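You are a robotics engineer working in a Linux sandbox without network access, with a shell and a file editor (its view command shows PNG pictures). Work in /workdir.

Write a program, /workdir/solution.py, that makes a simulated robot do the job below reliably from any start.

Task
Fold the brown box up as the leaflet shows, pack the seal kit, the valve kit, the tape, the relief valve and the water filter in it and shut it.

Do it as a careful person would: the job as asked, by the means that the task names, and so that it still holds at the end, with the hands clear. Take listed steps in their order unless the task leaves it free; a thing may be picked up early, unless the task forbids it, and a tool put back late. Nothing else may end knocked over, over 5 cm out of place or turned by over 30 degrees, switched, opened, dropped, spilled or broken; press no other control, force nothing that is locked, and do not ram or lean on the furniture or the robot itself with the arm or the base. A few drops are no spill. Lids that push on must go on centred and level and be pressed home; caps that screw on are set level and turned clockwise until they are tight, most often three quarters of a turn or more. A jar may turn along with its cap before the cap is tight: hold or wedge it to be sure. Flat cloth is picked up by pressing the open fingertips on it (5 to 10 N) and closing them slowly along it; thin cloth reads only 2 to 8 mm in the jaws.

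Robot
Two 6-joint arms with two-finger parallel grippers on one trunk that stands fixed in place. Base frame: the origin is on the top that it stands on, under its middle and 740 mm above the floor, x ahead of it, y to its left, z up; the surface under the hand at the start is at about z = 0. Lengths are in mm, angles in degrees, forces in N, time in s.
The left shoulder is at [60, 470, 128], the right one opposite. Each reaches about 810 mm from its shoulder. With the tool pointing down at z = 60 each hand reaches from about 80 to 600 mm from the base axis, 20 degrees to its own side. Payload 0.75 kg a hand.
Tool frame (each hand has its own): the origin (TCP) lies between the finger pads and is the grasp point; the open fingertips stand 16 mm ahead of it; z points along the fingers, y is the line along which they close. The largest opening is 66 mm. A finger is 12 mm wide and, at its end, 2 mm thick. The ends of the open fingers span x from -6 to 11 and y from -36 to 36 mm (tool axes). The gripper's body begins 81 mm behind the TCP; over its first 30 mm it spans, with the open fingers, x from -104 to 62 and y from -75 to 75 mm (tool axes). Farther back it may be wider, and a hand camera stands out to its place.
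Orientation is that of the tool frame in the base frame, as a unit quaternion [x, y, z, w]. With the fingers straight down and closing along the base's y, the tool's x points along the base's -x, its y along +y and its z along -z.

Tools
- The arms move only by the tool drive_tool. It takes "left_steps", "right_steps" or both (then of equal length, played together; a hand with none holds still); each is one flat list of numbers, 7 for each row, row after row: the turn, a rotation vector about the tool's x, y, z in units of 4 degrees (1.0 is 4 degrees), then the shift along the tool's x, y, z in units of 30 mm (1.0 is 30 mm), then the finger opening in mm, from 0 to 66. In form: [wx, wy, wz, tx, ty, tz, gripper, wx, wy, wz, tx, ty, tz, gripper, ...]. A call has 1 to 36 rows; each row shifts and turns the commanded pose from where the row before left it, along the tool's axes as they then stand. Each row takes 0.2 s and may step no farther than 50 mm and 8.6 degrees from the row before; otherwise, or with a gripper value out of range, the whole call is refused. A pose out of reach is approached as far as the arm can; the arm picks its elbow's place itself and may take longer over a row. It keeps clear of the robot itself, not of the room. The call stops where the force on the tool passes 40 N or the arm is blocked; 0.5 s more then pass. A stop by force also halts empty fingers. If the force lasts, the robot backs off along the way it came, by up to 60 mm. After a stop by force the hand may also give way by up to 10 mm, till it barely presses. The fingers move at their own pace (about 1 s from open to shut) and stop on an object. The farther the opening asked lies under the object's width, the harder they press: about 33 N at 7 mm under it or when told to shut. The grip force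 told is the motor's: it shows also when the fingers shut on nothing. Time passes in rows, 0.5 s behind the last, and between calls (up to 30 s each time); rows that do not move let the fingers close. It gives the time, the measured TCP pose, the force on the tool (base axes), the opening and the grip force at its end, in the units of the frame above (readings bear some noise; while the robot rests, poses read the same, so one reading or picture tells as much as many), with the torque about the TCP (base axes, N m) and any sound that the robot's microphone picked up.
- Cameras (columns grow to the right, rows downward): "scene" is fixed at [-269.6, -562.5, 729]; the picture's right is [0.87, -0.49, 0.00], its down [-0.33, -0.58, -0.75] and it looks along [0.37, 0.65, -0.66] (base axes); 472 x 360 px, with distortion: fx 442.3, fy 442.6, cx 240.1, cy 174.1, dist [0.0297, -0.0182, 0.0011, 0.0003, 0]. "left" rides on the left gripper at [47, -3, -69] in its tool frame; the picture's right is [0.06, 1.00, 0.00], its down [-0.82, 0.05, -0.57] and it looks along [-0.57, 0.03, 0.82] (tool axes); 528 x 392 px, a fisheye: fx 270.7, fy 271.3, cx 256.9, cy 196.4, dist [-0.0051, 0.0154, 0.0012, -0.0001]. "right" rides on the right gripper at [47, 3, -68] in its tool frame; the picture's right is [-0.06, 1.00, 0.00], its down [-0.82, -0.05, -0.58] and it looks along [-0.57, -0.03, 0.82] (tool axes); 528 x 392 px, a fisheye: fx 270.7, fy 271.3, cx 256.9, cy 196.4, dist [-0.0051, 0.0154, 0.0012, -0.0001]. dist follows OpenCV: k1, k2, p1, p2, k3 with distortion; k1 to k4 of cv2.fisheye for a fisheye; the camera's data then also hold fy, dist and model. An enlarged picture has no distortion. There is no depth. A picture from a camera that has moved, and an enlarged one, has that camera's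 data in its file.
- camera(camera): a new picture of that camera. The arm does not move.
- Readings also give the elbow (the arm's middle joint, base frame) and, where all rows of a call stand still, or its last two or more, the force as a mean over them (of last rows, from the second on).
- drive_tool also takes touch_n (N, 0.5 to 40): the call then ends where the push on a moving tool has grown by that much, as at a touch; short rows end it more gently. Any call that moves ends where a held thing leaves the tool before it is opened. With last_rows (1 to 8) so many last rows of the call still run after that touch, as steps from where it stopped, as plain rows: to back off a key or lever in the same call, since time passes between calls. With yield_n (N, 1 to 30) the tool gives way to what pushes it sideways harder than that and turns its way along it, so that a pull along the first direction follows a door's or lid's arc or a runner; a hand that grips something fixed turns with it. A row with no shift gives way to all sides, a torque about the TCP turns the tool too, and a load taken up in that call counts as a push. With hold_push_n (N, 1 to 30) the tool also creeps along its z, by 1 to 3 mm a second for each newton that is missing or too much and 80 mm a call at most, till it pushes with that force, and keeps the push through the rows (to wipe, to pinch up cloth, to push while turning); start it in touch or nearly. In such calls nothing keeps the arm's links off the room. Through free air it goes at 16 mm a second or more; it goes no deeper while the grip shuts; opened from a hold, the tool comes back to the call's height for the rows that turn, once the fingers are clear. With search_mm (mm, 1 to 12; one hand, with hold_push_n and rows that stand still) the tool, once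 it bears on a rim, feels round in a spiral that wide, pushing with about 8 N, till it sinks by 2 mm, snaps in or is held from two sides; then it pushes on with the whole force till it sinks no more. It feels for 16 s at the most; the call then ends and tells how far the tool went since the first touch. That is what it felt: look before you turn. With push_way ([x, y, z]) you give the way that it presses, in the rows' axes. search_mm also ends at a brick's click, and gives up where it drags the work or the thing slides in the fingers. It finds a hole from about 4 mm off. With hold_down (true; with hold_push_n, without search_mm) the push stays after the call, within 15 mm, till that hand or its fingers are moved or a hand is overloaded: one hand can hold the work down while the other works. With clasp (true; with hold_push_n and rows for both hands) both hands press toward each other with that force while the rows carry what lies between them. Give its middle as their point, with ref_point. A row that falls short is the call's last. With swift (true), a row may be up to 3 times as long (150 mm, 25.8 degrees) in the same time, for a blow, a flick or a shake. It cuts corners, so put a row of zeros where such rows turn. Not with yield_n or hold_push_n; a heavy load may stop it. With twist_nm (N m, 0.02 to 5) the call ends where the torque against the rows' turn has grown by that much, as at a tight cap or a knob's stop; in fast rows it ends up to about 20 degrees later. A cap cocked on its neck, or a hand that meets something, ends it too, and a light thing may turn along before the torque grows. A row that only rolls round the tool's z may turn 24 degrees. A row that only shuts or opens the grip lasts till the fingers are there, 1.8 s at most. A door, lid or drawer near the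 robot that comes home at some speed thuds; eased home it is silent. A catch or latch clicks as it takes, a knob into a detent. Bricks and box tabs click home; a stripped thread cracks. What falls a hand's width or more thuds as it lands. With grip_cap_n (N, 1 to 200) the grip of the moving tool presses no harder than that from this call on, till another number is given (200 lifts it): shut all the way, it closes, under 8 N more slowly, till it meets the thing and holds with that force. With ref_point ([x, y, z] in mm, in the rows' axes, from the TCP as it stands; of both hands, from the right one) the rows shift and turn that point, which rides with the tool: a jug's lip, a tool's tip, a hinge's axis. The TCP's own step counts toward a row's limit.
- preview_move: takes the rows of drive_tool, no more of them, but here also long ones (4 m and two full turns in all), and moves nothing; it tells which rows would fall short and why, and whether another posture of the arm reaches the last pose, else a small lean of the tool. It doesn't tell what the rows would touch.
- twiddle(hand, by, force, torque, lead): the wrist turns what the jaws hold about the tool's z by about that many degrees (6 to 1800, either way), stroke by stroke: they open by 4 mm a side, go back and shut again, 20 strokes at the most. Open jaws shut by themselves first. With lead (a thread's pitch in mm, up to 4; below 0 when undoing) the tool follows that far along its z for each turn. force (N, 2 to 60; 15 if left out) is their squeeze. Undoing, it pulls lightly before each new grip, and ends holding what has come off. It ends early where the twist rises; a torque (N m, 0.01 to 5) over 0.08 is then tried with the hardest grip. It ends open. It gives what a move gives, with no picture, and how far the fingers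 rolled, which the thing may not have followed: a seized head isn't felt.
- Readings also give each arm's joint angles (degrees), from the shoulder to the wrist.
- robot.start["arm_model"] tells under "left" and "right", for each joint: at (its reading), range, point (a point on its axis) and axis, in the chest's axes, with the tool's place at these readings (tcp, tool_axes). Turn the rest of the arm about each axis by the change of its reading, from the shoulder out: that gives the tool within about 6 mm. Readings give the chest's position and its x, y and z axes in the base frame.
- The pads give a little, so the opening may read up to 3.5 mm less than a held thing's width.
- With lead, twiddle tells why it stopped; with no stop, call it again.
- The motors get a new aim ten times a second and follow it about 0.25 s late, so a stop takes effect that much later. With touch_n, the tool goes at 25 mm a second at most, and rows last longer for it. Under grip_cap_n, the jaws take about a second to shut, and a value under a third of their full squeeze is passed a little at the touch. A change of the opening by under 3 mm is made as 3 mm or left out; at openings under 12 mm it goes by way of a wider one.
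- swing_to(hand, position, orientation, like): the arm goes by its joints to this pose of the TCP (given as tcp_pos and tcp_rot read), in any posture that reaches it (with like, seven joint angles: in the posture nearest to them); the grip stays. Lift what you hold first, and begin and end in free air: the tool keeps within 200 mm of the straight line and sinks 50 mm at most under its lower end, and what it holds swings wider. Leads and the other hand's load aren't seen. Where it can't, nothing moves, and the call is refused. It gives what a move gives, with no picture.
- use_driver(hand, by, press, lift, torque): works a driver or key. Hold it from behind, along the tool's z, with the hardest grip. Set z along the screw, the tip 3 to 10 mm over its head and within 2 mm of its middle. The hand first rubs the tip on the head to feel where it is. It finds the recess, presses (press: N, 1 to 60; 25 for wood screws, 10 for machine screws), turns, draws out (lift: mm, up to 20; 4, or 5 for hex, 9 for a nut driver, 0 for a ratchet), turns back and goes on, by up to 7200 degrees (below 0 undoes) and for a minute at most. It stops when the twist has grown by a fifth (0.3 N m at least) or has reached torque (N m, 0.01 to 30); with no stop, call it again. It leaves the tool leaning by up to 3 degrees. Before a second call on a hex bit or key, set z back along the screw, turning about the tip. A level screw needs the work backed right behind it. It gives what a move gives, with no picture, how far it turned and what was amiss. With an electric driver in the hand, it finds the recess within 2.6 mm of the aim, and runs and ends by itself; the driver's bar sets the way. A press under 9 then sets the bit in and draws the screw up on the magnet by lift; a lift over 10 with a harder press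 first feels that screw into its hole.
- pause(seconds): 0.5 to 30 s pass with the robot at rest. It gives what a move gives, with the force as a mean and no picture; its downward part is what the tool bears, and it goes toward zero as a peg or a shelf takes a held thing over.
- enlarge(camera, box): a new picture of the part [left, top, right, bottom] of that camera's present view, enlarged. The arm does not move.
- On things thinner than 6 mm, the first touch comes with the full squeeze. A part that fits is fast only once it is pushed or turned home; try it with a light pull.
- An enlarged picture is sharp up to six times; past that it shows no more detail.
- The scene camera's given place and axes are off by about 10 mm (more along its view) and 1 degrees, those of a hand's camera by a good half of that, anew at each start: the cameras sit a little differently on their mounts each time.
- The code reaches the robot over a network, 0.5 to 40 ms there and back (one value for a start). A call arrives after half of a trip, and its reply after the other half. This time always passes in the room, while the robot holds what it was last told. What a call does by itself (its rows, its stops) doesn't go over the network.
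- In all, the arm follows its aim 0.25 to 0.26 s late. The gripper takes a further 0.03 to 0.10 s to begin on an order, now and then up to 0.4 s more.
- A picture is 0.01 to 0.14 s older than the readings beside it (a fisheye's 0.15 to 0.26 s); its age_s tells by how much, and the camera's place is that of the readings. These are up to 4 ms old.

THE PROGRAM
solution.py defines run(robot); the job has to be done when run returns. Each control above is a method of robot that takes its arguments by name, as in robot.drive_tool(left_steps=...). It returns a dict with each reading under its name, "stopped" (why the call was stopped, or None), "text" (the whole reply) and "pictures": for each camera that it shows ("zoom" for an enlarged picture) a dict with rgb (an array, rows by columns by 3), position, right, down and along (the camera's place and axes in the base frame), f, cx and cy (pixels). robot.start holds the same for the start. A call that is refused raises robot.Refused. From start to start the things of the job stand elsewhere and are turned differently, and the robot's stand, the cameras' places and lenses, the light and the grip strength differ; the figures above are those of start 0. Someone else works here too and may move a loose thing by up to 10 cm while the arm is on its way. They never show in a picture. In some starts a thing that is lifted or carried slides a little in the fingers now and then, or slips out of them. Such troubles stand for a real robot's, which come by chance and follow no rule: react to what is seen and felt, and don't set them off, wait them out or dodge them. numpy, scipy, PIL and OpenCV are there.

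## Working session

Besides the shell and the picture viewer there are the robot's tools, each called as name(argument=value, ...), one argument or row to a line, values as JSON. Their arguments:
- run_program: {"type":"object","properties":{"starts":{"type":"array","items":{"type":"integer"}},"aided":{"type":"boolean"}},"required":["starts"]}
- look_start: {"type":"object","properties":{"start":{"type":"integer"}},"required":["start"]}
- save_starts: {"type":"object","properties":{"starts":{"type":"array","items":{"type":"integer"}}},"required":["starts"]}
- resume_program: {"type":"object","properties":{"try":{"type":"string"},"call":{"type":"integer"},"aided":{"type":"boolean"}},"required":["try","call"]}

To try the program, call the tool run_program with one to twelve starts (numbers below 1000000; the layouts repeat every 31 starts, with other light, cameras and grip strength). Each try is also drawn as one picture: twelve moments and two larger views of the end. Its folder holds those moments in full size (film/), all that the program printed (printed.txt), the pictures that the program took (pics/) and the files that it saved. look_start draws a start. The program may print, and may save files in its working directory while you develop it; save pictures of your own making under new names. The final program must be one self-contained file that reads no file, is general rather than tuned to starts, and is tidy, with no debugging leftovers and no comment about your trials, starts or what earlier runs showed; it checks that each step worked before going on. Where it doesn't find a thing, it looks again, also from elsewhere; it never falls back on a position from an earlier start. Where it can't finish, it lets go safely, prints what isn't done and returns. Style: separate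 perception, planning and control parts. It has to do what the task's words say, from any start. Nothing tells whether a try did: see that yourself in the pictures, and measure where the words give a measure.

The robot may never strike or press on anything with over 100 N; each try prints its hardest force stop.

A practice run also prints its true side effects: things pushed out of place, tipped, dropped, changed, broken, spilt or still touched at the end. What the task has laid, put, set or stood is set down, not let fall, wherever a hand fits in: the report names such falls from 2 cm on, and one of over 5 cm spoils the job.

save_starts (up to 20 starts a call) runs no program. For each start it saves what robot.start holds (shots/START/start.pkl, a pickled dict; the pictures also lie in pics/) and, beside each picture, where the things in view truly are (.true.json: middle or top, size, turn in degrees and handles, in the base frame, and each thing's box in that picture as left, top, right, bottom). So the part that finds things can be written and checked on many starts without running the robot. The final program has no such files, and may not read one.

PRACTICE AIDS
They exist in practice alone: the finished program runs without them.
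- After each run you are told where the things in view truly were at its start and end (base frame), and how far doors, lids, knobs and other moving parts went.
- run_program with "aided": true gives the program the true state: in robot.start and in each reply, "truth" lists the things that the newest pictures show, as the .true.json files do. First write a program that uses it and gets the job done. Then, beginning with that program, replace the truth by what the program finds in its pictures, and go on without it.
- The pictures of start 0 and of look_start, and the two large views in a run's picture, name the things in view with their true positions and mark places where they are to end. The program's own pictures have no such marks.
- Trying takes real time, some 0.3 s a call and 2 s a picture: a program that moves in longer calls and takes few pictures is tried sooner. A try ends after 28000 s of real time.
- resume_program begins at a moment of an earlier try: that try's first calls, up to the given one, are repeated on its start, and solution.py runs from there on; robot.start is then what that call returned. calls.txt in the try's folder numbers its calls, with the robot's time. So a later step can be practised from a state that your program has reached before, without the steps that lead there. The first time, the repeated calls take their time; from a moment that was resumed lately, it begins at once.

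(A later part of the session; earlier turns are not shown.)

run_program(
  starts=[328,329,331,335,321,323,333,317,322,320,312,314],
  aided=true,
)

```text
start 328: the program ran to its end; ended at 374 s after 301 calls; force stops 0; side effects: kit box is still touched; picture: runs/068_start328/film.png
truly, at the start (base frame, mm): brown box middle [60.0, 172.0, 2.0], turned -20.0 degrees; seal kit middle [13.0, -190.0, 22.0], turned -8.0 degrees; brown box inside top [60.0, 174.0, 3.0], turned -20.0 degrees; valve kit middle [3.0, -289.0, 22.0], turned -3.0 degrees; tape middle [112.0, -200.0, 21.0], turned -96.0 degrees; relief valve middle [107.0, -300.0, 23.0], turned -96.0 degrees; water filter middle [197.0, -259.0, 23.0], turned -6.0 degrees; brown box right lid wing middle [247.0, 333.0, 2.0], turned to 0.0 degrees (shut 90.0, open 0.0); brown box lid flap middle [164.0, 464.0, 2.0], turned to 0.0 degrees (shut 90.0, open 0.0); brown box lid middle [131.0, 371.0, 2.0], turned to 0.0 degrees (shut 90.0, open 0.0); brown box right back ear middle [221.0, 229.0, 2.0], turned to 0.0 degrees (shut 90.0, open 0.0); box leaflet middle [395.0, 109.0, 133.0], turned -97.0 degrees; spares board middle [92.0, -248.0, 6.0], turned -96.0 degrees; brown box back wall middle [96.0, 274.0, 2.0], turned to -0.0 degrees (shut 90.0, open 0.0); brown box left lid wing middle [16.0, 416.0, 2.0], turned to 0.0 degrees (shut 90.0, open 0.0); orange t-shirt middle [616.0, -284.0, 46.0], its own corners (two of the hem, then the upper outer ends) [[518.0, -241.0, 2.0], [550.0, -260.0, 1.0], [520.0, -324.0, 30.0], [520.0, -309.0, 4.0]], the middle of its top edge [675.0, -305.0, 79.0], 12% lying open
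truly, at the end (base frame, mm): brown box middle [64.0, 168.0, 2.0], turned -19.0 degrees; seal kit middle [13.0, -190.0, 22.0], turned -8.0 degrees; brown box inside top [65.0, 170.0, 3.0], turned -19.0 degrees; valve kit middle [3.0, -289.0, 22.0], turned -3.0 degrees; water filter middle [197.0, -259.0, 23.0], turned -6.0 degrees; brown box right side middle [190.0, 126.0, 6.0], turned to 10.5 degrees (shut 90.0, open 0.0); brown box front wall middle [29.0, 66.0, 2.0], turned to 0.2 degrees (shut 90.0, open 0.0); brown box back wall middle [99.0, 271.0, 2.0], turned to 0.1 degrees (shut 90.0, open 0.0); brown box right back ear middle [224.0, 228.0, 6.0], turned to 0.0 degrees (shut 90.0, open 0.0); brown box right front ear middle [155.0, 24.0, 6.0], turned to 0.1 degrees (shut 90.0, open 0.0); brown box left side middle [-62.0, 211.0, 2.0], turned to 0.2 degrees (shut 90.0, open 0.0); brown box wall top middle [19.0, 38.0, 2.0], turned to -0.0 degrees (shut 90.0, open 0.0); brown box left front ear middle [-97.0, 109.0, 2.0], turned to 0.0 degrees (shut 90.0, open 0.0); box leaflet middle [395.0, 109.0, 133.0], turned -97.0 degrees; brown box inner wall middle [10.0, 10.0, 2.0], turned to -0.0 degrees (shut 90.0, open 0.0); brown box left back ear middle [-27.0, 313.0, 2.0], turned to 0.3 degrees (shut 90.0, open 0.0)
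truly, parts that move: brown box right lid wing turns from 90 (shut) to 0 (open) degrees: 0 at the start, 0 to 0 on the way, 0 at the end; brown box lid flap turns from 90 (shut) to 0 (open) degrees: 0 at the start, 0 to 0 on the way, 0 at the end; brown box lid turns from 90 (shut) to 0 (open) degrees: 0 at the start, 0 to 0 on the way, -0 at the end; brown box right back ear turns from 90 (shut) to 0 (open) degrees: 0 at the start, 0 to 0 on the way, 0 at the end; brown box back wall turns from 90 (shut) to 0 (open) degrees: -0 at the start, -0 to 0.1 on the way, 0.1 at the end; brown box left lid wing turns from 90 (shut) to 0 (open) degrees: 0 at the start, 0 to 0 on the way, 0 at the end; brown box right side turns from 90 (shut) to 0 (open) degrees: 0 at the start, 0 to 12.7 on the way, 10.5 at the end; brown box right front ear turns from 90 (shut) to 0 (open) degrees: -0 at the start, -0 to 0.1 on the way, 0.1 at the end
Trying again: the right side does not rise.
Trying again: the right side does not rise.
Trying again: the right side does not rise.
Trying again: the right side does not rise.

start 329: the program ran to its end; ended at 940 s after 579 calls; force stops 0; side effects: none; picture: runs/068_start329/film.png
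truly, at the start (base frame, mm): brown box middle [91.0, 188.0, 2.0], turned 1.0 degrees; seal kit middle [28.0, -139.0, 22.0], turned -4.0 degrees; brown box inside top [91.0, 189.0, 3.0], turned 1.0 degrees; valve kit middle [24.0, -239.0, 22.0], turned 1.0 degrees; tape middle [128.0, -142.0, 21.0], turned -92.0 degrees; relief valve middle [129.0, -242.0, 23.0], turned -92.0 degrees; water filter middle [216.0, -195.0, 23.0], turned -2.0 degrees; brown box right lid wing middle [211.0, 403.0, 2.0], turned to 0.0 degrees (shut 90.0, open 0.0); brown box right back ear middle [223.0, 296.0, 2.0], turned to 0.0 degrees (shut 90.0, open 0.0); orange t-shirt middle [617.0, -284.0, 46.0], its own corners (two of the hem, then the upper outer ends) [[518.0, -241.0, 2.0], [550.0, -259.0, 1.0], [520.0, -323.0, 30.0], [520.0, -309.0, 4.0]], the middle of its top edge [675.0, -305.0, 79.0], 12% lying open; spares board middle [111.0, -192.0, 6.0], turned -92.0 degrees; box leaflet middle [399.0, 113.0, 133.0], turned -86.0 degrees; brown box lid flap middle [88.0, 497.0, 2.0], turned to 0.0 degrees (shut 90.0, open 0.0); brown box lid middle [89.0, 399.0, 2.0], turned to 0.0 degrees (shut 90.0, open 0.0); brown box right side middle [224.0, 189.0, 2.0], turned to 0.0 degrees (shut 90.0, open 0.0); brown box back wall middle [90.0, 296.0, 2.0], turned to -0.0 degrees (shut 90.0, open 0.0)
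truly, at the end (base frame, mm): brown box back wall middle [171.0, 115.0, 28.0], turned to 87.8 degrees (shut 90.0, open 0.0); spares board middle [111.0, -192.0, 6.0], turned -92.0 degrees; brown box wall top middle [183.0, -45.0, 55.0], turned to 79.6 degrees (shut 90.0, open 0.0); brown box lid middle [177.0, 40.0, 51.0], turned to 94.6 degrees (shut 90.0, open 0.0); brown box front wall middle [183.0, -49.0, 28.0], turned to 89.6 degrees (shut 90.0, open 0.0); box leaflet middle [407.0, 106.0, 133.0], turned -87.0 degrees; brown box inner wall middle [183.0, -41.0, 30.0], turned to 99.5 degrees (shut 90.0, open 0.0); brown box lid flap middle [183.0, -37.0, 26.0], turned to 85.2 degrees (shut 90.0, open 0.0); brown box right lid wing middle [275.0, 45.0, 31.0], turned to 101.8 degrees (shut 90.0, open 0.0); brown box right side middle [283.0, 41.0, 28.0], turned to 91.2 degrees (shut 90.0, open 0.0); brown box left lid wing middle [79.0, 30.0, 31.0], turned to 101.5 degrees (shut 90.0, open 0.0); brown box left side middle [71.0, 25.0, 28.0], turned to 89.9 degrees (shut 90.0, open 0.0)
truly, parts that move: brown box right lid wing turns from 90 (shut) to 0 (open) degrees: 0 at the start, 0 to 172 on the way, 101.8 at the end; brown box right back ear turns from 90 (shut) to 0 (open) degrees: 0 at the start, -70.8 to 155.9 on the way, 89.5 at the end; brown box lid flap turns from 90 (shut) to 0 (open) degrees: 0 at the start, -20.3 to 120.6 on the way, 85.2 at the end; brown box lid turns from 90 (shut) to 0 (open) degrees: 0 at the start, -0.6 to 94.6 on the way, 94.6 at the end; brown box right side turns from 90 (shut) to 0 (open) degrees: 0 at the start, 0 to 158.6 on the way, 91.2 at the end; brown box back wall turns from 90 (shut) to 0 (open) degrees: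 -0 at the start, -1.3 to 90.5 on the way, 87.8 at the end; brown box right front ear turns from 90 (shut) to 0 (open) degrees: -0 at the start, -70.9 to 152.8 on the way, 89.6 at the end; brown box front wall turns from 90 (shut) to 0 (open) degrees: -0 at the start, -0.1 to 90.4 on the way, 89.6 at the end

start 331: the program ran to its end; ended at 336 s after 248 calls; force stops 5, the hardest at 44 N; side effects: kit box is still touched; kit box left side is still touched; picture: runs/068_start331/film.png
truly, at the start (base frame, mm): brown box middle [84.0, 182.0, 2.0], turned -19.0 degrees; seal kit middle [27.0, -139.0, 22.0], turned -9.0 degrees; brown box inside top [85.0, 183.0, 3.0], turned -19.0 degrees; valve kit middle [15.0, -238.0, 22.0], turned -4.0 degrees; tape middle [127.0, -152.0, 21.0], turned -97.0 degrees; relief valve middle [119.0, -251.0, 23.0], turned -97.0 degrees; water filter middle [210.0, -212.0, 23.0], turned -7.0 degrees; brown box right lid wing middle [270.0, 345.0, 2.0], turned to 0.0 degrees (shut 90.0, open 0.0); brown box lid flap middle [185.0, 475.0, 2.0], turned to 0.0 degrees (shut 90.0, open 0.0); brown box lid middle [153.0, 382.0, 2.0], turned to 0.0 degrees (shut 90.0, open 0.0); brown box right back ear middle [245.0, 240.0, 2.0], turned to 0.0 degrees (shut 90.0, open 0.0); spares board middle [105.0, -199.0, 6.0], turned -97.0 degrees; brown box back wall middle [119.0, 284.0, 2.0], turned to -0.0 degrees (shut 90.0, open 0.0); brown box left lid wing middle [38.0, 424.0, 2.0], turned to 0.0 degrees (shut 90.0, open 0.0); brown box right side middle [210.0, 138.0, 2.0], turned to 0.0 degrees (shut 90.0, open 0.0)
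truly, at the end (base frame, mm): brown box middle [151.0, 211.0, 2.0], turned -1.0 degrees; seal kit middle [27.0, -139.0, 22.0], turned -9.0 degrees; brown box inside top [151.0, 212.0, 3.0], turned -1.0 degrees; valve kit middle [15.0, -238.0, 22.0], turned -4.0 degrees; relief valve middle [119.0, -251.0, 23.0], turned -97.0 degrees; brown box left side middle [66.0, 212.0, 17.0], turned to 144.1 degrees (shut 90.0, open 0.0); brown box left back ear middle [61.0, 317.0, 26.0], turned to -23.3 degrees (shut 90.0, open 0.0); brown box front wall middle [149.0, 102.0, 2.0], turned to 0.0 degrees (shut 90.0, open 0.0); brown box right side middle [256.0, 209.0, 28.0], turned to 93.1 degrees (shut 90.0, open 0.0); brown box back wall middle [152.0, 319.0, 2.0], turned to 0.1 degrees (shut 90.0, open 0.0); brown box left front ear middle [57.0, 107.0, 27.0], turned to -23.4 degrees (shut 90.0, open 0.0); brown box wall top middle [149.0, 72.0, 2.0], turned to -0.0 degrees (shut 90.0, open 0.0); brown box right front ear middle [272.0, 107.0, 29.0], turned to -37.2 degrees (shut 90.0, open 0.0); brown box inner wall middle [148.0, 43.0, 2.0], turned to -0.0 degrees (shut 90.0, open 0.0); brown box right back ear middle [277.0, 308.0, 29.0], turned to -43.3 degrees (shut 90.0, open 0.0); brown box left lid wing middle [32.0, 427.0, 2.0], turned to 0.1 degrees (shut 90.0, open 0.0)
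truly, parts that move: brown box right lid wing turns from 90 (shut) to 0 (open) degrees: 0 at the start, 0 to 0 on the way, 0 at the end; brown box lid flap turns from 90 (shut) to 0 (open) degrees: 0 at the start, 0 to 0 on the way, 0 at the end; brown box lid turns from 90 (shut) to 0 (open) degrees: 0 at the start, -0.1 to 0.1 on the way, 0.1 at the end; brown box right back ear turns from 90 (shut) to 0 (open) degrees: 0 at the start, -77.9 to 0.3 on the way, -43.3 at the end; brown box back wall turns from 90 (shut) to 0 (open) degrees: -0 at the start, -0.6 to 0.2 on the way, 0.1 at the end; brown box left lid wing turns from 90 (shut) to 0 (open) degrees: 0 at the start, 0 to 0.1 on the way, 0.1 at the end; brown box right side turns from 90 (shut) to 0 (open) degrees: 0 at the start, 0 to 160.8 on the way, 93.1 at the end; brown box front wall turns from 90 (shut) to 0 (open) degrees: -0 at the start, -0 to 0.3 on the way, 0 at the end
Trying again: stopped in row 4 (left hand): the force on the tool passed its limit at 42 N (the readings are from after the stop); the commanded pose is now the measured one.
Trying again: stopped in row 4 (left hand): the force on the tool passed its limit at 42 N (the readings are from after the stop); the commanded pose is now the measured one.
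Trying again: stopped in row 4 (left hand): the force on the tool passed its limit at 42 N (the readings are from after the stop); the commanded pose is now the measured one.
Trying again: stopped in row 4 (left hand): the force on the tool passed its limit at 44 N (the readings are from after the stop); the commanded pose is now the measured one.

start 335: the program ran to its end; ended at 503 s after 388 calls; force stops 0; side effects: kit box is still touched; picture: runs/068_start335/film.png
truly, at the start (base frame, mm): brown box middle [70.0, 169.0, 2.0], turned 18.0 degrees; seal kit middle [3.0, -170.0, 22.0], turned -3.0 degrees; brown box inside top [69.0, 170.0, 3.0], turned 18.0 degrees; valve kit middle [2.0, -270.0, 22.0], turned 2.0 degrees; tape middle [103.0, -171.0, 21.0], turned -91.0 degrees; relief valve middle [107.0, -271.0, 23.0], turned -91.0 degrees; water filter middle [192.0, -223.0, 23.0], turned -1.0 degrees; box leaflet middle [377.0, 38.0, 133.0], turned -95.0 degrees; brown box right front ear middle [229.0, 108.0, 2.0], turned to -0.0 degrees (shut 90.0, open 0.0); brown box inner wall middle [122.0, 9.0, 2.0], turned to -0.0 degrees (shut 90.0, open 0.0); brown box wall top middle [113.0, 37.0, 2.0], turned to -0.0 degrees (shut 90.0, open 0.0); brown box front wall middle [103.0, 66.0, 2.0], turned to -0.0 degrees (shut 90.0, open 0.0); brown box right side middle [196.0, 210.0, 2.0], turned to 0.0 degrees (shut 90.0, open 0.0); spares board middle [87.0, -221.0, 6.0], turned -91.0 degrees; brown box left front ear middle [-23.0, 25.0, 2.0], turned to -0.0 degrees (shut 90.0, open 0.0); brown box right back ear middle [163.0, 312.0, 2.0], turned to 0.0 degrees (shut 90.0, open 0.0)
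truly, at the end (base frame, mm): brown box middle [127.0, 210.0, 2.0], turned -2.0 degrees; seal kit middle [3.0, -170.0, 22.0], turned -3.0 degrees; brown box inside top [127.0, 212.0, 3.0], turned -2.0 degrees; valve kit middle [2.0, -270.0, 22.0], turned 2.0 degrees; tape middle [103.0, -171.0, 21.0], turned -91.0 degrees; relief valve middle [107.0, -271.0, 23.0], turned -91.0 degrees; brown box left side middle [-6.0, 214.0, 2.0], turned to 0.0 degrees (shut 90.0, open 0.0); brown box right side middle [232.0, 207.0, 28.0], turned to 93.0 degrees (shut 90.0, open 0.0); brown box front wall middle [124.0, 102.0, 2.0], turned to 0.1 degrees (shut 90.0, open 0.0); brown box left front ear middle [-9.0, 107.0, 2.0], turned to 0.2 degrees (shut 90.0, open 0.0); brown box back wall middle [130.0, 318.0, 2.0], turned to 0.0 degrees (shut 90.0, open 0.0); brown box left back ear middle [-3.0, 322.0, 2.0], turned to 0.3 degrees (shut 90.0, open 0.0); brown box wall top middle [123.0, 72.0, 2.0], turned to -0.0 degrees (shut 90.0, open 0.0); brown box right front ear middle [247.0, 105.0, 29.0], turned to -37.8 degrees (shut 90.0, open 0.0); brown box right back ear middle [253.0, 308.0, 29.0], turned to -37.8 degrees (shut 90.0, open 0.0); brown box inner wall middle [122.0, 43.0, 2.0], turned to -0.0 degrees (shut 90.0, open 0.0)
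truly, parts that move: brown box right front ear turns from 90 (shut) to 0 (open) degrees: -0 at the start, -70.2 to -0 on the way, -37.8 at the end; brown box inner wall turns from 90 (shut) to 0 (open) degrees: -0 at the start, -0 to -0 on the way, -0 at the end; brown box wall top turns from 90 (shut) to 0 (open) degrees: -0 at the start, -0 to -0 on the way, -0 at the end; brown box front wall turns from 90 (shut) to 0 (open) degrees: -0 at the start, -0 to 0.2 on the way, 0.1 at the end; brown box right side turns from 90 (shut) to 0 (open) degrees: 0 at the start, 0 to 158.4 on the way, 93 at the end; brown box left front ear turns from 90 (shut) to 0 (open) degrees: -0 at the start, -0 to 0.2 on the way, 0.2 at the end; brown box right back ear turns from 90 (shut) to 0 (open) degrees: 0 at the start, -70.1 to 0.1 on the way, -37.8 at the end; brown box back wall turns from 90 (shut) to 0 (open) degrees: -0 at the start, -0 to 0.2 on the way, 0 at the end
Trying again: the left side does not rise.
Trying again: the left side does not rise.
Trying again: the left side does not rise.
Trying again: the left side does not rise.

start 321: the program ran to its end; ended at 457 s after 303 calls; force stops 5, the hardest at 40 N; side effects: kit box is still touched; picture: runs/068_start321/film.png
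truly, at the start (base frame, mm): brown box middle [196.0, -95.0, 2.0], turned -165.0 degrees; seal kit middle [247.0, 211.0, 22.0], turned 177.0 degrees; brown box inside top [196.0, -96.0, 3.0], turned -165.0 degrees; valve kit middle [249.0, 310.0, 22.0], turned -178.0 degrees; tape middle [147.0, 212.0, 21.0], turned 89.0 degrees; relief valve middle [144.0, 312.0, 23.0], turned 89.0 degrees; water filter middle [58.0, 264.0, 23.0], turned 179.0 degrees; brown box lid flap middle [278.0, -393.0, 2.0], turned to 0.0 degrees (shut 90.0, open 0.0); brown box left lid wing middle [371.0, -269.0, 2.0], turned to 0.0 degrees (shut 90.0, open 0.0); brown box lid middle [252.0, -298.0, 2.0], turned to -0.0 degrees (shut 90.0, open 0.0); spares board middle [163.0, 262.0, 6.0], turned 89.0 degrees; brown box right lid wing middle [135.0, -334.0, 2.0], turned to 0.0 degrees (shut 90.0, open 0.0); brown box left back ear middle [353.0, -163.0, 2.0], turned to 0.0 degrees (shut 90.0, open 0.0); brown box back wall middle [225.0, -199.0, 2.0], turned to -0.0 degrees (shut 90.0, open 0.0); brown box right back ear middle [96.0, -234.0, 2.0], turned to 0.0 degrees (shut 90.0, open 0.0)
truly, at the end (base frame, mm): brown box middle [166.0, -220.0, 2.0], turned 176.0 degrees; seal kit middle [247.0, 211.0, 22.0], turned 177.0 degrees; brown box inside top [166.0, -222.0, 3.0], turned 176.0 degrees; valve kit middle [249.0, 310.0, 22.0], turned -178.0 degrees; tape middle [147.0, 212.0, 21.0], turned 89.0 degrees; relief valve middle [144.0, 312.0, 23.0], turned 89.0 degrees; water filter middle [58.0, 264.0, 23.0], turned 179.0 degrees; brown box inner wall middle [178.0, -53.0, 2.0], turned to 0.0 degrees (shut 90.0, open 0.0); brown box wall top middle [176.0, -82.0, 2.0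], turned to -0.0 degrees (shut 90.0, open 0.0); brown box left back ear middle [237.0, -304.0, 28.0], turned to 89.8 degrees (shut 90.0, open 0.0); brown box left side middle [272.0, -228.0, 28.0], turned to 89.8 degrees (shut 90.0, open 0.0); brown box front wall middle [174.0, -112.0, 2.0], turned to 0.0 degrees (shut 90.0, open 0.0); brown box back wall middle [158.0, -328.0, 2.0], turned to 0.1 degrees (shut 90.0, open 0.0); brown box left front ear middle [249.0, -148.0, 28.0], turned to 89.6 degrees (shut 90.0, open 0.0); brown box right back ear middle [84.0, -293.0, 27.0], turned to 89.0 degrees (shut 90.0, open 0.0); brown box right front ear middle [95.0, -136.0, 27.0], turned to 88.4 degrees (shut 90.0, open 0.0)
truly, parts that move: brown box lid flap turns from 90 (shut) to 0 (open) degrees: 0 at the start, 0 to 0 on the way, 0 at the end; brown box left lid wing turns from 90 (shut) to 0 (open) degrees: 0 at the start, 0 to 0 on the way, 0 at the end; brown box lid turns from 90 (shut) to 0 (open) degrees: -0 at the start, -0 to 0.1 on the way, 0 at the end; brown box right lid wing turns from 90 (shut) to 0 (open) degrees: 0 at the start, 0 to 0 on the way, 0 at the end; brown box left back ear turns from 90 (shut) to 0 (open) degrees: 0 at the start, -71.3 to 154 on the way, 89.8 at the end; brown box back wall turns from 90 (shut) to 0 (open) degrees: -0 at the start, -1.4 to 0.2 on the way, 0.1 at the end; brown box right back ear turns from 90 (shut) to 0 (open) degrees: 0 at the start, -68.9 to 152.1 on the way, 89 at the end; brown box inner wall turns from 90 (shut) to 0 (open) degrees: -0 at the start, -0 to 1.6 on the way, 0 at the end
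Trying again: stopped in row 4 (left hand): the force on the tool passed its limit at 40 N (the readings are from after the stop); the commanded pose is now the measured one.
Trying again: stopped in row 4 (left hand): the force on the tool passed its limit at 40 N (the readings are from after the stop); the commanded pose is now the measured one.
Trying again: stopped in row 4 (left hand): the force on the tool passed its limit at 40 N (the readings are from after the stop); the commanded pose is now the measured one.
Trying again: stopped in row 4 (left hand): the force on the tool passed its limit at 40 N (the readings are from after the stop); the commanded pose is now the measured one.

start 323: the program ran to its end; ended at 930 s after 572 calls; force stops 0; side effects: none; picture: runs/068_start323/film.png
truly, at the start (base frame, mm): brown box middle [50.0, 166.0, 2.0], turned 8.0 degrees; seal kit middle [23.0, -132.0, 22.0], turned -4.0 degrees; brown box inside top [50.0, 168.0, 3.0], turned 8.0 degrees; valve kit middle [21.0, -232.0, 22.0], turned 1.0 degrees; tape middle [123.0, -135.0, 21.0], turned -92.0 degrees; relief valve middle [126.0, -235.0, 23.0], turned -92.0 degrees; water filter middle [212.0, -188.0, 23.0], turned -2.0 degrees; brown box right lid wing middle [139.0, 396.0, 2.0], turned to 0.0 degrees (shut 90.0, open 0.0); brown box right back ear middle [166.0, 292.0, 2.0], turned to 0.0 degrees (shut 90.0, open 0.0); brown box right side middle [182.0, 185.0, 2.0], turned to 0.0 degrees (shut 90.0, open 0.0); orange t-shirt middle [617.0, -284.0, 46.0], its own corners (two of the hem, then the upper outer ends) [[518.0, -241.0, 2.0], [550.0, -259.0, 1.0], [520.0, -323.0, 30.0], [520.0, -309.0, 4.0]], the middle of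 its top edge [675.0, -305.0, 79.0], 12% lying open; spares board middle [107.0, -185.0, 6.0], turned -92.0 degrees; brown box lid middle [19.0, 375.0, 2.0], turned to 0.0 degrees (shut 90.0, open 0.0); box leaflet middle [431.0, 46.0, 133.0], turned -94.0 degrees
truly, at the end (base frame, mm): brown box middle [176.0, 22.0, 2.0], turned 3.0 degrees; brown box back wall middle [171.0, 104.0, 28.0], turned to 87.8 degrees (shut 90.0, open 0.0); spares board middle [107.0, -185.0, 6.0], turned -92.0 degrees; brown box wall top middle [181.0, -56.0, 55.0], turned to 79.1 degrees (shut 90.0, open 0.0); brown box left back ear middle [95.0, 96.0, 28.0], turned to 89.5 degrees (shut 90.0, open 0.0); brown box front wall middle [181.0, -60.0, 28.0], turned to 89.6 degrees (shut 90.0, open 0.0); brown box lid middle [176.0, 29.0, 51.0], turned to 94.6 degrees (shut 90.0, open 0.0); brown box inner wall middle [181.0, -53.0, 30.0], turned to 100.0 degrees (shut 90.0, open 0.0); brown box lid flap middle [180.0, -48.0, 26.0], turned to 85.2 degrees (shut 90.0, open 0.0); brown box right lid wing middle [274.0, 32.0, 31.0], turned to 101.5 degrees (shut 90.0, open 0.0); brown box right side middle [282.0, 28.0, 28.0], turned to 91.2 degrees (shut 90.0, open 0.0); brown box left lid wing middle [78.0, 21.0, 31.0], turned to 101.5 degrees (shut 90.0, open 0.0); brown box left side middle [70.0, 16.0, 28.0], turned to 90.5 degrees (shut 90.0, open 0.0); box leaflet middle [431.0, 46.0, 133.0], turned -94.0 degrees
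truly, parts that move: brown box right lid wing turns from 90 (shut) to 0 (open) degrees: 0 at the start, 0 to 172 on the way, 101.5 at the end; brown box right back ear turns from 90 (shut) to 0 (open) degrees: 0 at the start, -71 to 154.5 on the way, 89.5 at the end; brown box right side turns from 90 (shut) to 0 (open) degrees: 0 at the start, 0 to 158.8 on the way, 91.2 at the end; brown box lid turns from 90 (shut) to 0 (open) degrees: 0 at the start, -0.6 to 94.6 on the way, 94.6 at the end; brown box back wall turns from 90 (shut) to 0 (open) degrees: -0 at the start, -1.5 to 90.6 on the way, 87.8 at the end; brown box right front ear turns from 90 (shut) to 0 (open) degrees: -0 at the start, -71.1 to 151.3 on the way, 89.6 at the end; brown box front wall turns from 90 (shut) to 0 (open) degrees: -0 at the start, -1.8 to 90.5 on the way, 89.6 at the end; brown box wall top turns from 90 (shut) to 0 (open) degrees: -0 at the start, -0.3 to 97.5 on the way, 79.1 at the end

start 333: the program ran to its end; ended at 956 s after 586 calls; force stops 0; side effects: none; picture: runs/068_start333/film.png
truly, at the start (base frame, mm): brown box middle [38.0, 156.0, 2.0], turned -1.0 degrees; seal kit middle [12.0, -154.0, 22.0], turned -5.0 degrees; brown box inside top [38.0, 158.0, 3.0], turned -1.0 degrees; valve kit middle [8.0, -254.0, 22.0], turned 0.0 degrees; tape middle [112.0, -159.0, 21.0], turned -93.0 degrees; relief valve middle [113.0, -259.0, 23.0], turned -93.0 degrees; water filter middle [200.0, -213.0, 23.0], turned -3.0 degrees; spares board middle [95.0, -208.0, 6.0], turned -93.0 degrees; brown box right lid wing middle [163.0, 369.0, 2.0], turned to 0.0 degrees (shut 90.0, open 0.0); brown box right back ear middle [172.0, 262.0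, 2.0], turned to 0.0 degrees (shut 90.0, open 0.0); orange t-shirt middle [617.0, -284.0, 46.0], its own corners (two of the hem, then the upper outer ends) [[518.0, -241.0, 2.0], [550.0, -259.0, 1.0], [520.0, -323.0, 30.0], [520.0, -309.0, 4.0]], the middle of its top edge [675.0, -305.0, 79.0], 12% lying open; box leaflet middle [404.0, 61.0, 133.0], turned -101.0 degrees
truly, at the end (base frame, mm): brown box middle [167.0, 31.0, 2.0], turned 5.0 degrees; brown box back wall middle [160.0, 113.0, 28.0], turned to 87.8 degrees (shut 90.0, open 0.0); spares board middle [95.0, -208.0, 6.0], turned -93.0 degrees; brown box wall top middle [174.0, -47.0, 55.0], turned to 78.7 degrees (shut 90.0, open 0.0); brown box lid middle [167.0, 38.0, 51.0], turned to 94.6 degrees (shut 90.0, open 0.0); brown box front wall middle [175.0, -51.0, 28.0], turned to 89.6 degrees (shut 90.0, open 0.0); brown box inner wall middle [174.0, -44.0, 30.0], turned to 100.3 degrees (shut 90.0, open 0.0); brown box lid flap middle [174.0, -39.0, 26.0], turned to 85.2 degrees (shut 90.0, open 0.0); brown box right lid wing middle [265.0, 44.0, 31.0], turned to 101.6 degrees (shut 90.0, open 0.0); brown box right side middle [273.0, 40.0, 28.0], turned to 91.1 degrees (shut 90.0, open 0.0); box leaflet middle [404.0, 61.0, 133.0], turned -101.0 degrees; brown box left lid wing middle [70.0, 27.0, 31.0], turned to 101.5 degrees (shut 90.0, open 0.0); brown box left side middle [62.0, 21.0, 28.0], turned to 90.5 degrees (shut 90.0, open 0.0)
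truly, parts that move: brown box right lid wing turns from 90 (shut) to 0 (open) degrees: 0 at the start, -0.3 to 172 on the way, 101.6 at the end; brown box right back ear turns from 90 (shut) to 0 (open) degrees: 0 at the start, -72.7 to 155.1 on the way, 89.5 at the end; brown box right side turns from 90 (shut) to 0 (open) degrees: 0 at the start, 0 to 159.2 on the way, 91.1 at the end; brown box back wall turns from 90 (shut) to 0 (open) degrees: -0 at the start, -1.4 to 90.5 on the way, 87.8 at the end; brown box lid turns from 90 (shut) to 0 (open) degrees: 0 at the start, -0.6 to 94.6 on the way, 94.6 at the end; brown box right front ear turns from 90 (shut) to 0 (open) degrees: -0 at the start, -72.7 to 151.2 on the way, 89.6 at the end; brown box front wall turns from 90 (shut) to 0 (open) degrees: -0 at the start, -1.4 to 90.5 on the way, 89.6 at the end; brown box wall top turns from 90 (shut) to 0 (open) degrees: -0 at the start, -0 to 97.5 on the way, 78.7 at the end

start 317: the program ran to its end; ended at 976 s after 582 calls; force stops 0; side effects: none; picture: runs/068_start317/film.png
truly, at the start (base frame, mm): brown box middle [32.0, 149.0, 2.0], turned 0.0 degrees; seal kit middle [20.0, -194.0, 22.0], turned -12.0 degrees; brown box inside top [32.0, 151.0, 3.0], turned 0.0 degrees; valve kit middle [4.0, -292.0, 22.0], turned -7.0 degrees; tape middle [119.0, -210.0, 21.0], turned -100.0 degrees; relief valve middle [107.0, -310.0, 23.0], turned -100.0 degrees; water filter middle [199.0, -274.0, 23.0], turned -10.0 degrees; brown box right lid wing middle [155.0, 364.0, 2.0], turned to 0.0 degrees (shut 90.0, open 0.0); orange t-shirt middle [617.0, -284.0, 46.0], its own corners (two of the hem, then the upper outer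 ends) [[518.0, -241.0, 2.0], [550.0, -259.0, 1.0], [520.0, -323.0, 30.0], [520.0, -309.0, 4.0]], the middle of its top edge [675.0, -305.0, 79.0], 12% lying open; brown box right back ear middle [165.0, 257.0, 2.0], turned to 0.0 degrees (shut 90.0, open 0.0); spares board middle [96.0, -257.0, 6.0], turned -100.0 degrees
truly, at the end (base frame, mm): brown box middle [175.0, 26.0, 2.0], turned 5.0 degrees; brown box back wall middle [168.0, 108.0, 28.0], turned to 87.8 degrees (shut 90.0, open 0.0); spares board middle [96.0, -257.0, 6.0], turned -100.0 degrees; brown box wall top middle [183.0, -52.0, 55.0], turned to 78.9 degrees (shut 90.0, open 0.0); brown box lid middle [175.0, 33.0, 52.0], turned to 94.0 degrees (shut 90.0, open 0.0); brown box front wall middle [183.0, -56.0, 28.0], turned to 89.6 degrees (shut 90.0, open 0.0); brown box inner wall middle [182.0, -49.0, 30.0], turned to 100.1 degrees (shut 90.0, open 0.0); brown box lid flap middle [182.0, -44.0, 28.0], turned to 85.8 degrees (shut 90.0, open 0.0); brown box right lid wing middle [273.0, 39.0, 32.0], turned to 101.4 degrees (shut 90.0, open 0.0); brown box right side middle [281.0, 35.0, 28.0], turned to 91.2 degrees (shut 90.0, open 0.0); brown box left lid wing middle [77.0, 21.0, 32.0], turned to 101.0 degrees (shut 90.0, open 0.0); brown box left side middle [69.0, 16.0, 28.0], turned to 89.8 degrees (shut 90.0, open 0.0); box leaflet middle [435.0, 44.0, 133.0], turned -89.0 degrees
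truly, parts that move: brown box right lid wing turns from 90 (shut) to 0 (open) degrees: 0 at the start, 0 to 172 on the way, 101.4 at the end; brown box right back ear turns from 90 (shut) to 0 (open) degrees: 0 at the start, -68.4 to 152.7 on the way, 89.5 at the end; brown box right side turns from 90 (shut) to 0 (open) degrees: 0 at the start, 0 to 157.9 on the way, 91.2 at the end; brown box back wall turns from 90 (shut) to 0 (open) degrees: -0 at the start, -1 to 90.5 on the way, 87.8 at the end; brown box lid turns from 90 (shut) to 0 (open) degrees: 0 at the start, -0.6 to 94 on the way, 94 at the end; brown box right front ear turns from 90 (shut) to 0 (open) degrees: -0 at the start, -68.4 to 153.3 on the way, 89.6 at the end; brown box front wall turns from 90 (shut) to 0 (open) degrees: -0 at the start, -1.9 to 90.5 on the way, 89.6 at the end; brown box wall top turns from 90 (shut) to 0 (open) degrees: -0 at the start, -0 to 97.4 on the way, 78.9 at the end

start 322: the program ran to its end; ended at 967 s after 615 calls; force stops 0; side effects: none; picture: runs/068_start322/film.png
truly, at the start (base frame, mm): brown box middle [67.0, 179.0, 2.0], turned 26.0 degrees; seal kit middle [10.0, -130.0, 22.0], turned -8.0 degrees; brown box inside top [67.0, 181.0, 3.0], turned 26.0 degrees; valve kit middle [1.0, -230.0, 22.0], turned -3.0 degrees; tape middle [110.0, -140.0, 21.0], turned -96.0 degrees; relief valve middle [105.0, -240.0, 23.0], turned -96.0 degrees; water filter middle [195.0, -198.0, 23.0], turned -6.0 degrees; box leaflet middle [372.0, -34.0, 133.0], turned -93.0 degrees; brown box inner wall middle [140.0, 28.0, 2.0], turned to -0.0 degrees (shut 90.0, open 0.0); brown box right front ear middle [234.0, 140.0, 2.0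], turned to -0.0 degrees (shut 90.0, open 0.0); brown box wall top middle [127.0, 55.0, 2.0], turned to -0.0 degrees (shut 90.0, open 0.0); brown box front wall middle [114.0, 82.0, 2.0], turned to -0.0 degrees (shut 90.0, open 0.0); spares board middle [90.0, -188.0, 6.0], turned -96.0 degrees; brown box right side middle [187.0, 237.0, 2.0], turned to 0.0 degrees (shut 90.0, open 0.0); brown box left front ear middle [-6.0, 25.0, 2.0], turned to -0.0 degrees (shut 90.0, open 0.0); brown box left side middle [-53.0, 122.0, 2.0], turned to 0.0 degrees (shut 90.0, open 0.0)
truly, at the end (base frame, mm): brown box back wall middle [163.0, 114.0, 28.0], turned to 87.8 degrees (shut 90.0, open 0.0); brown box left back ear middle [86.0, 112.0, 28.0], turned to 89.5 degrees (shut 90.0, open 0.0); spares board middle [90.0, -188.0, 6.0], turned -96.0 degrees; brown box wall top middle [159.0, -47.0, 55.0], turned to 81.6 degrees (shut 90.0, open 0.0); brown box lid middle [161.0, 39.0, 51.0], turned to 94.6 degrees (shut 90.0, open 0.0); brown box front wall middle [159.0, -50.0, 28.0], turned to 89.5 degrees (shut 90.0, open 0.0); brown box inner wall middle [159.0, -43.0, 29.0], turned to 97.5 degrees (shut 90.0, open 0.0); brown box lid flap middle [159.0, -38.0, 26.0], turned to 85.2 degrees (shut 90.0, open 0.0); brown box right lid wing middle [259.0, 34.0, 31.0], turned to 101.5 degrees (shut 90.0, open 0.0); brown box left lid wing middle [63.0, 39.0, 31.0], turned to 101.4 degrees (shut 90.0, open 0.0); brown box right side middle [267.0, 29.0, 28.0], turned to 91.3 degrees (shut 90.0, open 0.0); brown box left side middle [55.0, 34.0, 28.0], turned to 90.1 degrees (shut 90.0, open 0.0); box leaflet middle [372.0, -34.0, 133.0], turned -93.0 degrees
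truly, parts that move: brown box inner wall turns from 90 (shut) to 0 (open) degrees: -0 at the start, -0.5 to 108.9 on the way, 97.5 at the end; brown box right front ear turns from 90 (shut) to 0 (open) degrees: -0 at the start, -70.1 to 151.5 on the way, 89.6 at the end; brown box wall top turns from 90 (shut) to 0 (open) degrees: -0 at the start, -0 to 95.9 on the way, 81.6 at the end; brown box front wall turns from 90 (shut) to 0 (open) degrees: -0 at the start, -1.8 to 90.5 on the way, 89.5 at the end; brown box right side turns from 90 (shut) to 0 (open) degrees: 0 at the start, 0 to 158.4 on the way, 91.3 at the end; brown box left front ear turns from 90 (shut) to 0 (open) degrees: -0 at the start, -68.9 to 148.9 on the way, 89.6 at the end; brown box left side turns from 90 (shut) to 0 (open) degrees: 0 at the start, 0 to 157.9 on the way, 90.1 at the end; brown box right back ear turns from 90 (shut) to 0 (open) degrees: 0 at the start, -70.1 to 155.7 on the way, 89.5 at the end

start 320: the program ran to its end; ended at 942 s after 573 calls; force stops 0; side effects: none; picture: runs/068_start320/film.png
truly, at the start (base frame, mm): brown box middle [87.0, 190.0, 2.0], turned -3.0 degrees; seal kit middle [13.0, -170.0, 22.0], turned -10.0 degrees; brown box inside top [87.0, 191.0, 3.0], turned -3.0 degrees; valve kit middle [-1.0, -269.0, 22.0], turned -5.0 degrees; tape middle [112.0, -184.0, 21.0], turned -98.0 degrees; relief valve middle [103.0, -284.0, 23.0], turned -98.0 degrees; water filter middle [194.0, -246.0, 23.0], turned -8.0 degrees; brown box right lid wing middle [219.0, 398.0, 2.0], turned to 0.0 degrees (shut 90.0, open 0.0); brown box right back ear middle [224.0, 291.0, 2.0], turned to 0.0 degrees (shut 90.0, open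 0.0); spares board middle [90.0, -232.0, 6.0], turned -98.0 degrees; brown box lid flap middle [101.0, 499.0, 2.0], turned to 0.0 degrees (shut 90.0, open 0.0); orange t-shirt middle [616.0, -284.0, 46.0], its own corners (two of the hem, then the upper outer ends) [[518.0, -241.0, 2.0], [550.0, -260.0, 1.0], [520.0, -324.0, 30.0], [520.0, -309.0, 4.0]], the middle of its top edge [675.0, -305.0, 79.0], 12% lying open; box leaflet middle [425.0, 112.0, 133.0], turned -108.0 degrees; brown box lid middle [96.0, 401.0, 2.0], turned to 0.0 degrees (shut 90.0, open 0.0); brown box right side middle [220.0, 183.0, 2.0], turned to 0.0 degrees (shut 90.0, open 0.0); brown box back wall middle [92.0, 298.0, 2.0], turned to -0.0 degrees (shut 90.0, open 0.0)
truly, at the end (base frame, mm): brown box wall top middle [165.0, -83.0, 55.0], turned to 79.7 degrees (shut 90.0, open 0.0); spares board middle [90.0, -232.0, 6.0], turned -98.0 degrees; brown box front wall middle [165.0, -86.0, 28.0], turned to 89.6 degrees (shut 90.0, open 0.0); brown box back wall middle [178.0, 78.0, 28.0], turned to 87.8 degrees (shut 90.0, open 0.0); brown box inner wall middle [166.0, -79.0, 30.0], turned to 99.4 degrees (shut 90.0, open 0.0); brown box lid flap middle [166.0, -75.0, 26.0], turned to 85.2 degrees (shut 90.0, open 0.0); brown box lid middle [172.0, 2.0, 51.0], turned to 94.6 degrees (shut 90.0, open 0.0); box leaflet middle [429.0, 112.0, 133.0], turned -107.0 degrees; brown box right lid wing middle [269.0, -8.0, 31.0], turned to 101.8 degrees (shut 90.0, open 0.0); brown box right side middle [277.0, -13.0, 28.0], turned to 91.2 degrees (shut 90.0, open 0.0); brown box left lid wing middle [74.0, 7.0, 31.0], turned to 102.0 degrees (shut 90.0, open 0.0); brown box left side middle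 [65.0, 3.0, 28.0], turned to 90.2 degrees (shut 90.0, open 0.0)
truly, parts that move: brown box right lid wing turns from 90 (shut) to 0 (open) degrees: 0 at the start, 0 to 172 on the way, 101.8 at the end; brown box right back ear turns from 90 (shut) to 0 (open) degrees: 0 at the start, -69.8 to 154.5 on the way, 89.6 at the end; brown box lid flap turns from 90 (shut) to 0 (open) degrees: 0 at the start, -22.2 to 118 on the way, 85.2 at the end; brown box lid turns from 90 (shut) to 0 (open) degrees: 0 at the start, -0.6 to 94.6 on the way, 94.6 at the end; brown box right side turns from 90 (shut) to 0 (open) degrees: 0 at the start, 0 to 158.4 on the way, 91.2 at the end; brown box back wall turns from 90 (shut) to 0 (open) degrees: -0 at the start, -1.4 to 90.5 on the way, 87.8 at the end; brown box right front ear turns from 90 (shut) to 0 (open) degrees: -0 at the start, -69.9 to 151.7 on the way, 89.6 at the end; brown box front wall turns from 90 (shut) to 0 (open) degrees: -0 at the start, -2 to 90.5 on the way, 89.6 at the end

start 312: the program ran to its end; ended at 897 s after 557 calls; force stops 0; side effects: none; picture: runs/068_start312/film.png
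truly, at the start (base frame, mm): brown box middle [186.0, -96.0, 2.0], turned -165.0 degrees; seal kit middle [210.0, 186.0, 22.0], turned 177.0 degrees; brown box inside top [186.0, -98.0, 3.0], turned -165.0 degrees; valve kit middle [212.0, 286.0, 22.0], turned -178.0 degrees; tape middle [110.0, 189.0, 21.0], turned 89.0 degrees; relief valve middle [107.0, 289.0, 23.0], turned 89.0 degrees; water filter middle [21.0, 241.0, 23.0], turned 179.0 degrees; brown box lid flap middle [265.0, -395.0, 2.0], turned to 0.0 degrees (shut 90.0, open 0.0); brown box left lid wing middle [359.0, -272.0, 2.0], turned to 0.0 degrees (shut 90.0, open 0.0); brown box lid middle [240.0, -300.0, 2.0], turned to -0.0 degrees (shut 90.0, open 0.0); brown box right lid wing middle [123.0, -335.0, 2.0], turned to 0.0 degrees (shut 90.0, open 0.0); brown box left back ear middle [342.0, -166.0, 2.0], turned to 0.0 degrees (shut 90.0, open 0.0); brown box back wall middle [214.0, -201.0, 2.0], turned to -0.0 degrees (shut 90.0, open 0.0); spares board middle [126.0, 239.0, 6.0], turned 89.0 degrees; brown box right back ear middle [85.0, -234.0, 2.0], turned to 0.0 degrees (shut 90.0, open 0.0)
truly, at the end (base frame, mm): spares board middle [126.0, 239.0, 6.0], turned 89.0 degrees; brown box back wall middle [173.0, -109.0, 28.0], turned to 87.8 degrees (shut 90.0, open 0.0); brown box wall top middle [182.0, 52.0, 55.0], turned to 80.3 degrees (shut 90.0, open 0.0); brown box left back ear middle [250.0, -109.0, 27.0], turned to 89.5 degrees (shut 90.0, open 0.0); brown box front wall middle [183.0, 55.0, 28.0], turned to 89.6 degrees (shut 90.0, open 0.0); brown box lid middle [178.0, -33.0, 51.0], turned to 94.6 degrees (shut 90.0, open 0.0); brown box inner wall middle [182.0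, 48.0, 30.0], turned to 98.9 degrees (shut 90.0, open 0.0); brown box lid flap middle [182.0, 44.0, 26.0], turned to 85.2 degrees (shut 90.0, open 0.0); brown box left lid wing middle [276.0, -36.0, 31.0], turned to 101.5 degrees (shut 90.0, open 0.0); brown box left side middle [284.0, -32.0, 28.0], turned to 91.1 degrees (shut 90.0, open 0.0); brown box right lid wing middle [80.0, -25.0, 31.0], turned to 102.2 degrees (shut 90.0, open 0.0); brown box right side middle [72.0, -20.0, 28.0], turned to 91.1 degrees (shut 90.0, open 0.0)
truly, parts that move: brown box lid flap turns from 90 (shut) to 0 (open) degrees: 0 at the start, -21.3 to 124.8 on the way, 85.2 at the end; brown box left lid wing turns from 90 (shut) to 0 (open) degrees: 0 at the start, -0.6 to 172 on the way, 101.5 at the end; brown box lid turns from 90 (shut) to 0 (open) degrees: -0 at the start, -0.7 to 94.6 on the way, 94.6 at the end; brown box right lid wing turns from 90 (shut) to 0 (open) degrees: 0 at the start, 0 to 172 on the way, 102.2 at the end; brown box left back ear turns from 90 (shut) to 0 (open) degrees: 0 at the start, -71.1 to 155.5 on the way, 89.5 at the end; brown box back wall turns from 90 (shut) to 0 (open) degrees: -0 at the start, -1.5 to 90.5 on the way, 87.8 at the end; brown box right back ear turns from 90 (shut) to 0 (open) degrees: 0 at the start, -69.6 to 152 on the way, 89.5 at the end; brown box inner wall turns from 90 (shut) to 0 (open) degrees: -0 at the start, -0 to 109.5 on the way, 98.9 at the end

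start 314: the program ran to its end; ended at 950 s after 606 calls; force stops 0; side effects: none; picture: runs/068_start314/film.png
truly, at the start (base frame, mm): brown box middle [56.0, 180.0, 2.0], turned 6.0 degrees; seal kit middle [27.0, -151.0, 22.0], turned 3.0 degrees; brown box inside top [55.0, 182.0, 3.0], turned 6.0 degrees; valve kit middle [36.0, -251.0, 22.0], turned 8.0 degrees; tape middle [127.0, -142.0, 21.0], turned -85.0 degrees; relief valve middle [141.0, -241.0, 23.0], turned -85.0 degrees; water filter middle [221.0, -183.0, 23.0], turned 5.0 degrees; brown box right lid wing middle [154.0, 407.0, 2.0], turned to 0.0 degrees (shut 90.0, open 0.0); orange t-shirt middle [617.0, -284.0, 46.0], its own corners (two of the hem, then the upper outer ends) [[518.0, -241.0, 2.0], [550.0, -259.0, 1.0], [520.0, -323.0, 30.0], [520.0, -309.0, 4.0]], the middle of its top edge [675.0, -305.0, 79.0], 12% lying open; brown box right back ear middle [176.0, 302.0, 2.0], turned to 0.0 degrees (shut 90.0, open 0.0); spares board middle [116.0, -193.0, 6.0], turned -85.0 degrees; box leaflet middle [450.0, 85.0, 133.0], turned -98.0 degrees; brown box right side middle [188.0, 195.0, 2.0], turned to 0.0 degrees (shut 90.0, open 0.0)
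truly, at the end (base frame, mm): spares board middle [116.0, -193.0, 6.0], turned -85.0 degrees; brown box back wall middle [177.0, 106.0, 28.0], turned to 87.8 degrees (shut 90.0, open 0.0); brown box wall top middle [189.0, -55.0, 55.0], turned to 80.8 degrees (shut 90.0, open 0.0); brown box front wall middle [189.0, -58.0, 28.0], turned to 89.5 degrees (shut 90.0, open 0.0); brown box inner wall middle [188.0, -51.0, 30.0], turned to 98.3 degrees (shut 90.0, open 0.0); brown box lid middle [182.0, 31.0, 51.0], turned to 94.6 degrees (shut 90.0, open 0.0); brown box lid flap middle [188.0, -46.0, 26.0], turned to 85.2 degrees (shut 90.0, open 0.0); brown box right side middle [288.0, 32.0, 28.0], turned to 91.3 degrees (shut 90.0, open 0.0); brown box left lid wing middle [85.0, 21.0, 31.0], turned to 101.1 degrees (shut 90.0, open 0.0); box leaflet middle [450.0, 85.0, 133.0], turned -98.0 degrees; brown box left side middle [77.0, 16.0, 28.0], turned to 91.0 degrees (shut 90.0, open 0.0)
truly, parts that move: brown box right lid wing turns from 90 (shut) to 0 (open) degrees: 0 at the start, -1.2 to 172 on the way, 101.6 at the end; brown box right back ear turns from 90 (shut) to 0 (open) degrees: 0 at the start, -71 to 155.1 on the way, 89.5 at the end; brown box right side turns from 90 (shut) to 0 (open) degrees: 0 at the start, 0 to 158.7 on the way, 91.3 at the end; brown box back wall turns from 90 (shut) to 0 (open) degrees: -0 at the start, -1.3 to 90.5 on the way, 87.8 at the end; brown box right front ear turns from 90 (shut) to 0 (open) degrees: -0 at the start, -71.1 to 151.5 on the way, 89.6 at the end; brown box front wall turns from 90 (shut) to 0 (open) degrees: -0 at the start, -1.1 to 90.5 on the way, 89.5 at the end; brown box lid turns from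 90 (shut) to 0 (open) degrees: 0 at the start, -0.6 to 94.6 on the way, 94.6 at the end; brown box wall top turns from 90 (shut) to 0 (open) degrees: -0 at the start, -0.2 to 97.6 on the way, 80.8 at the end
```

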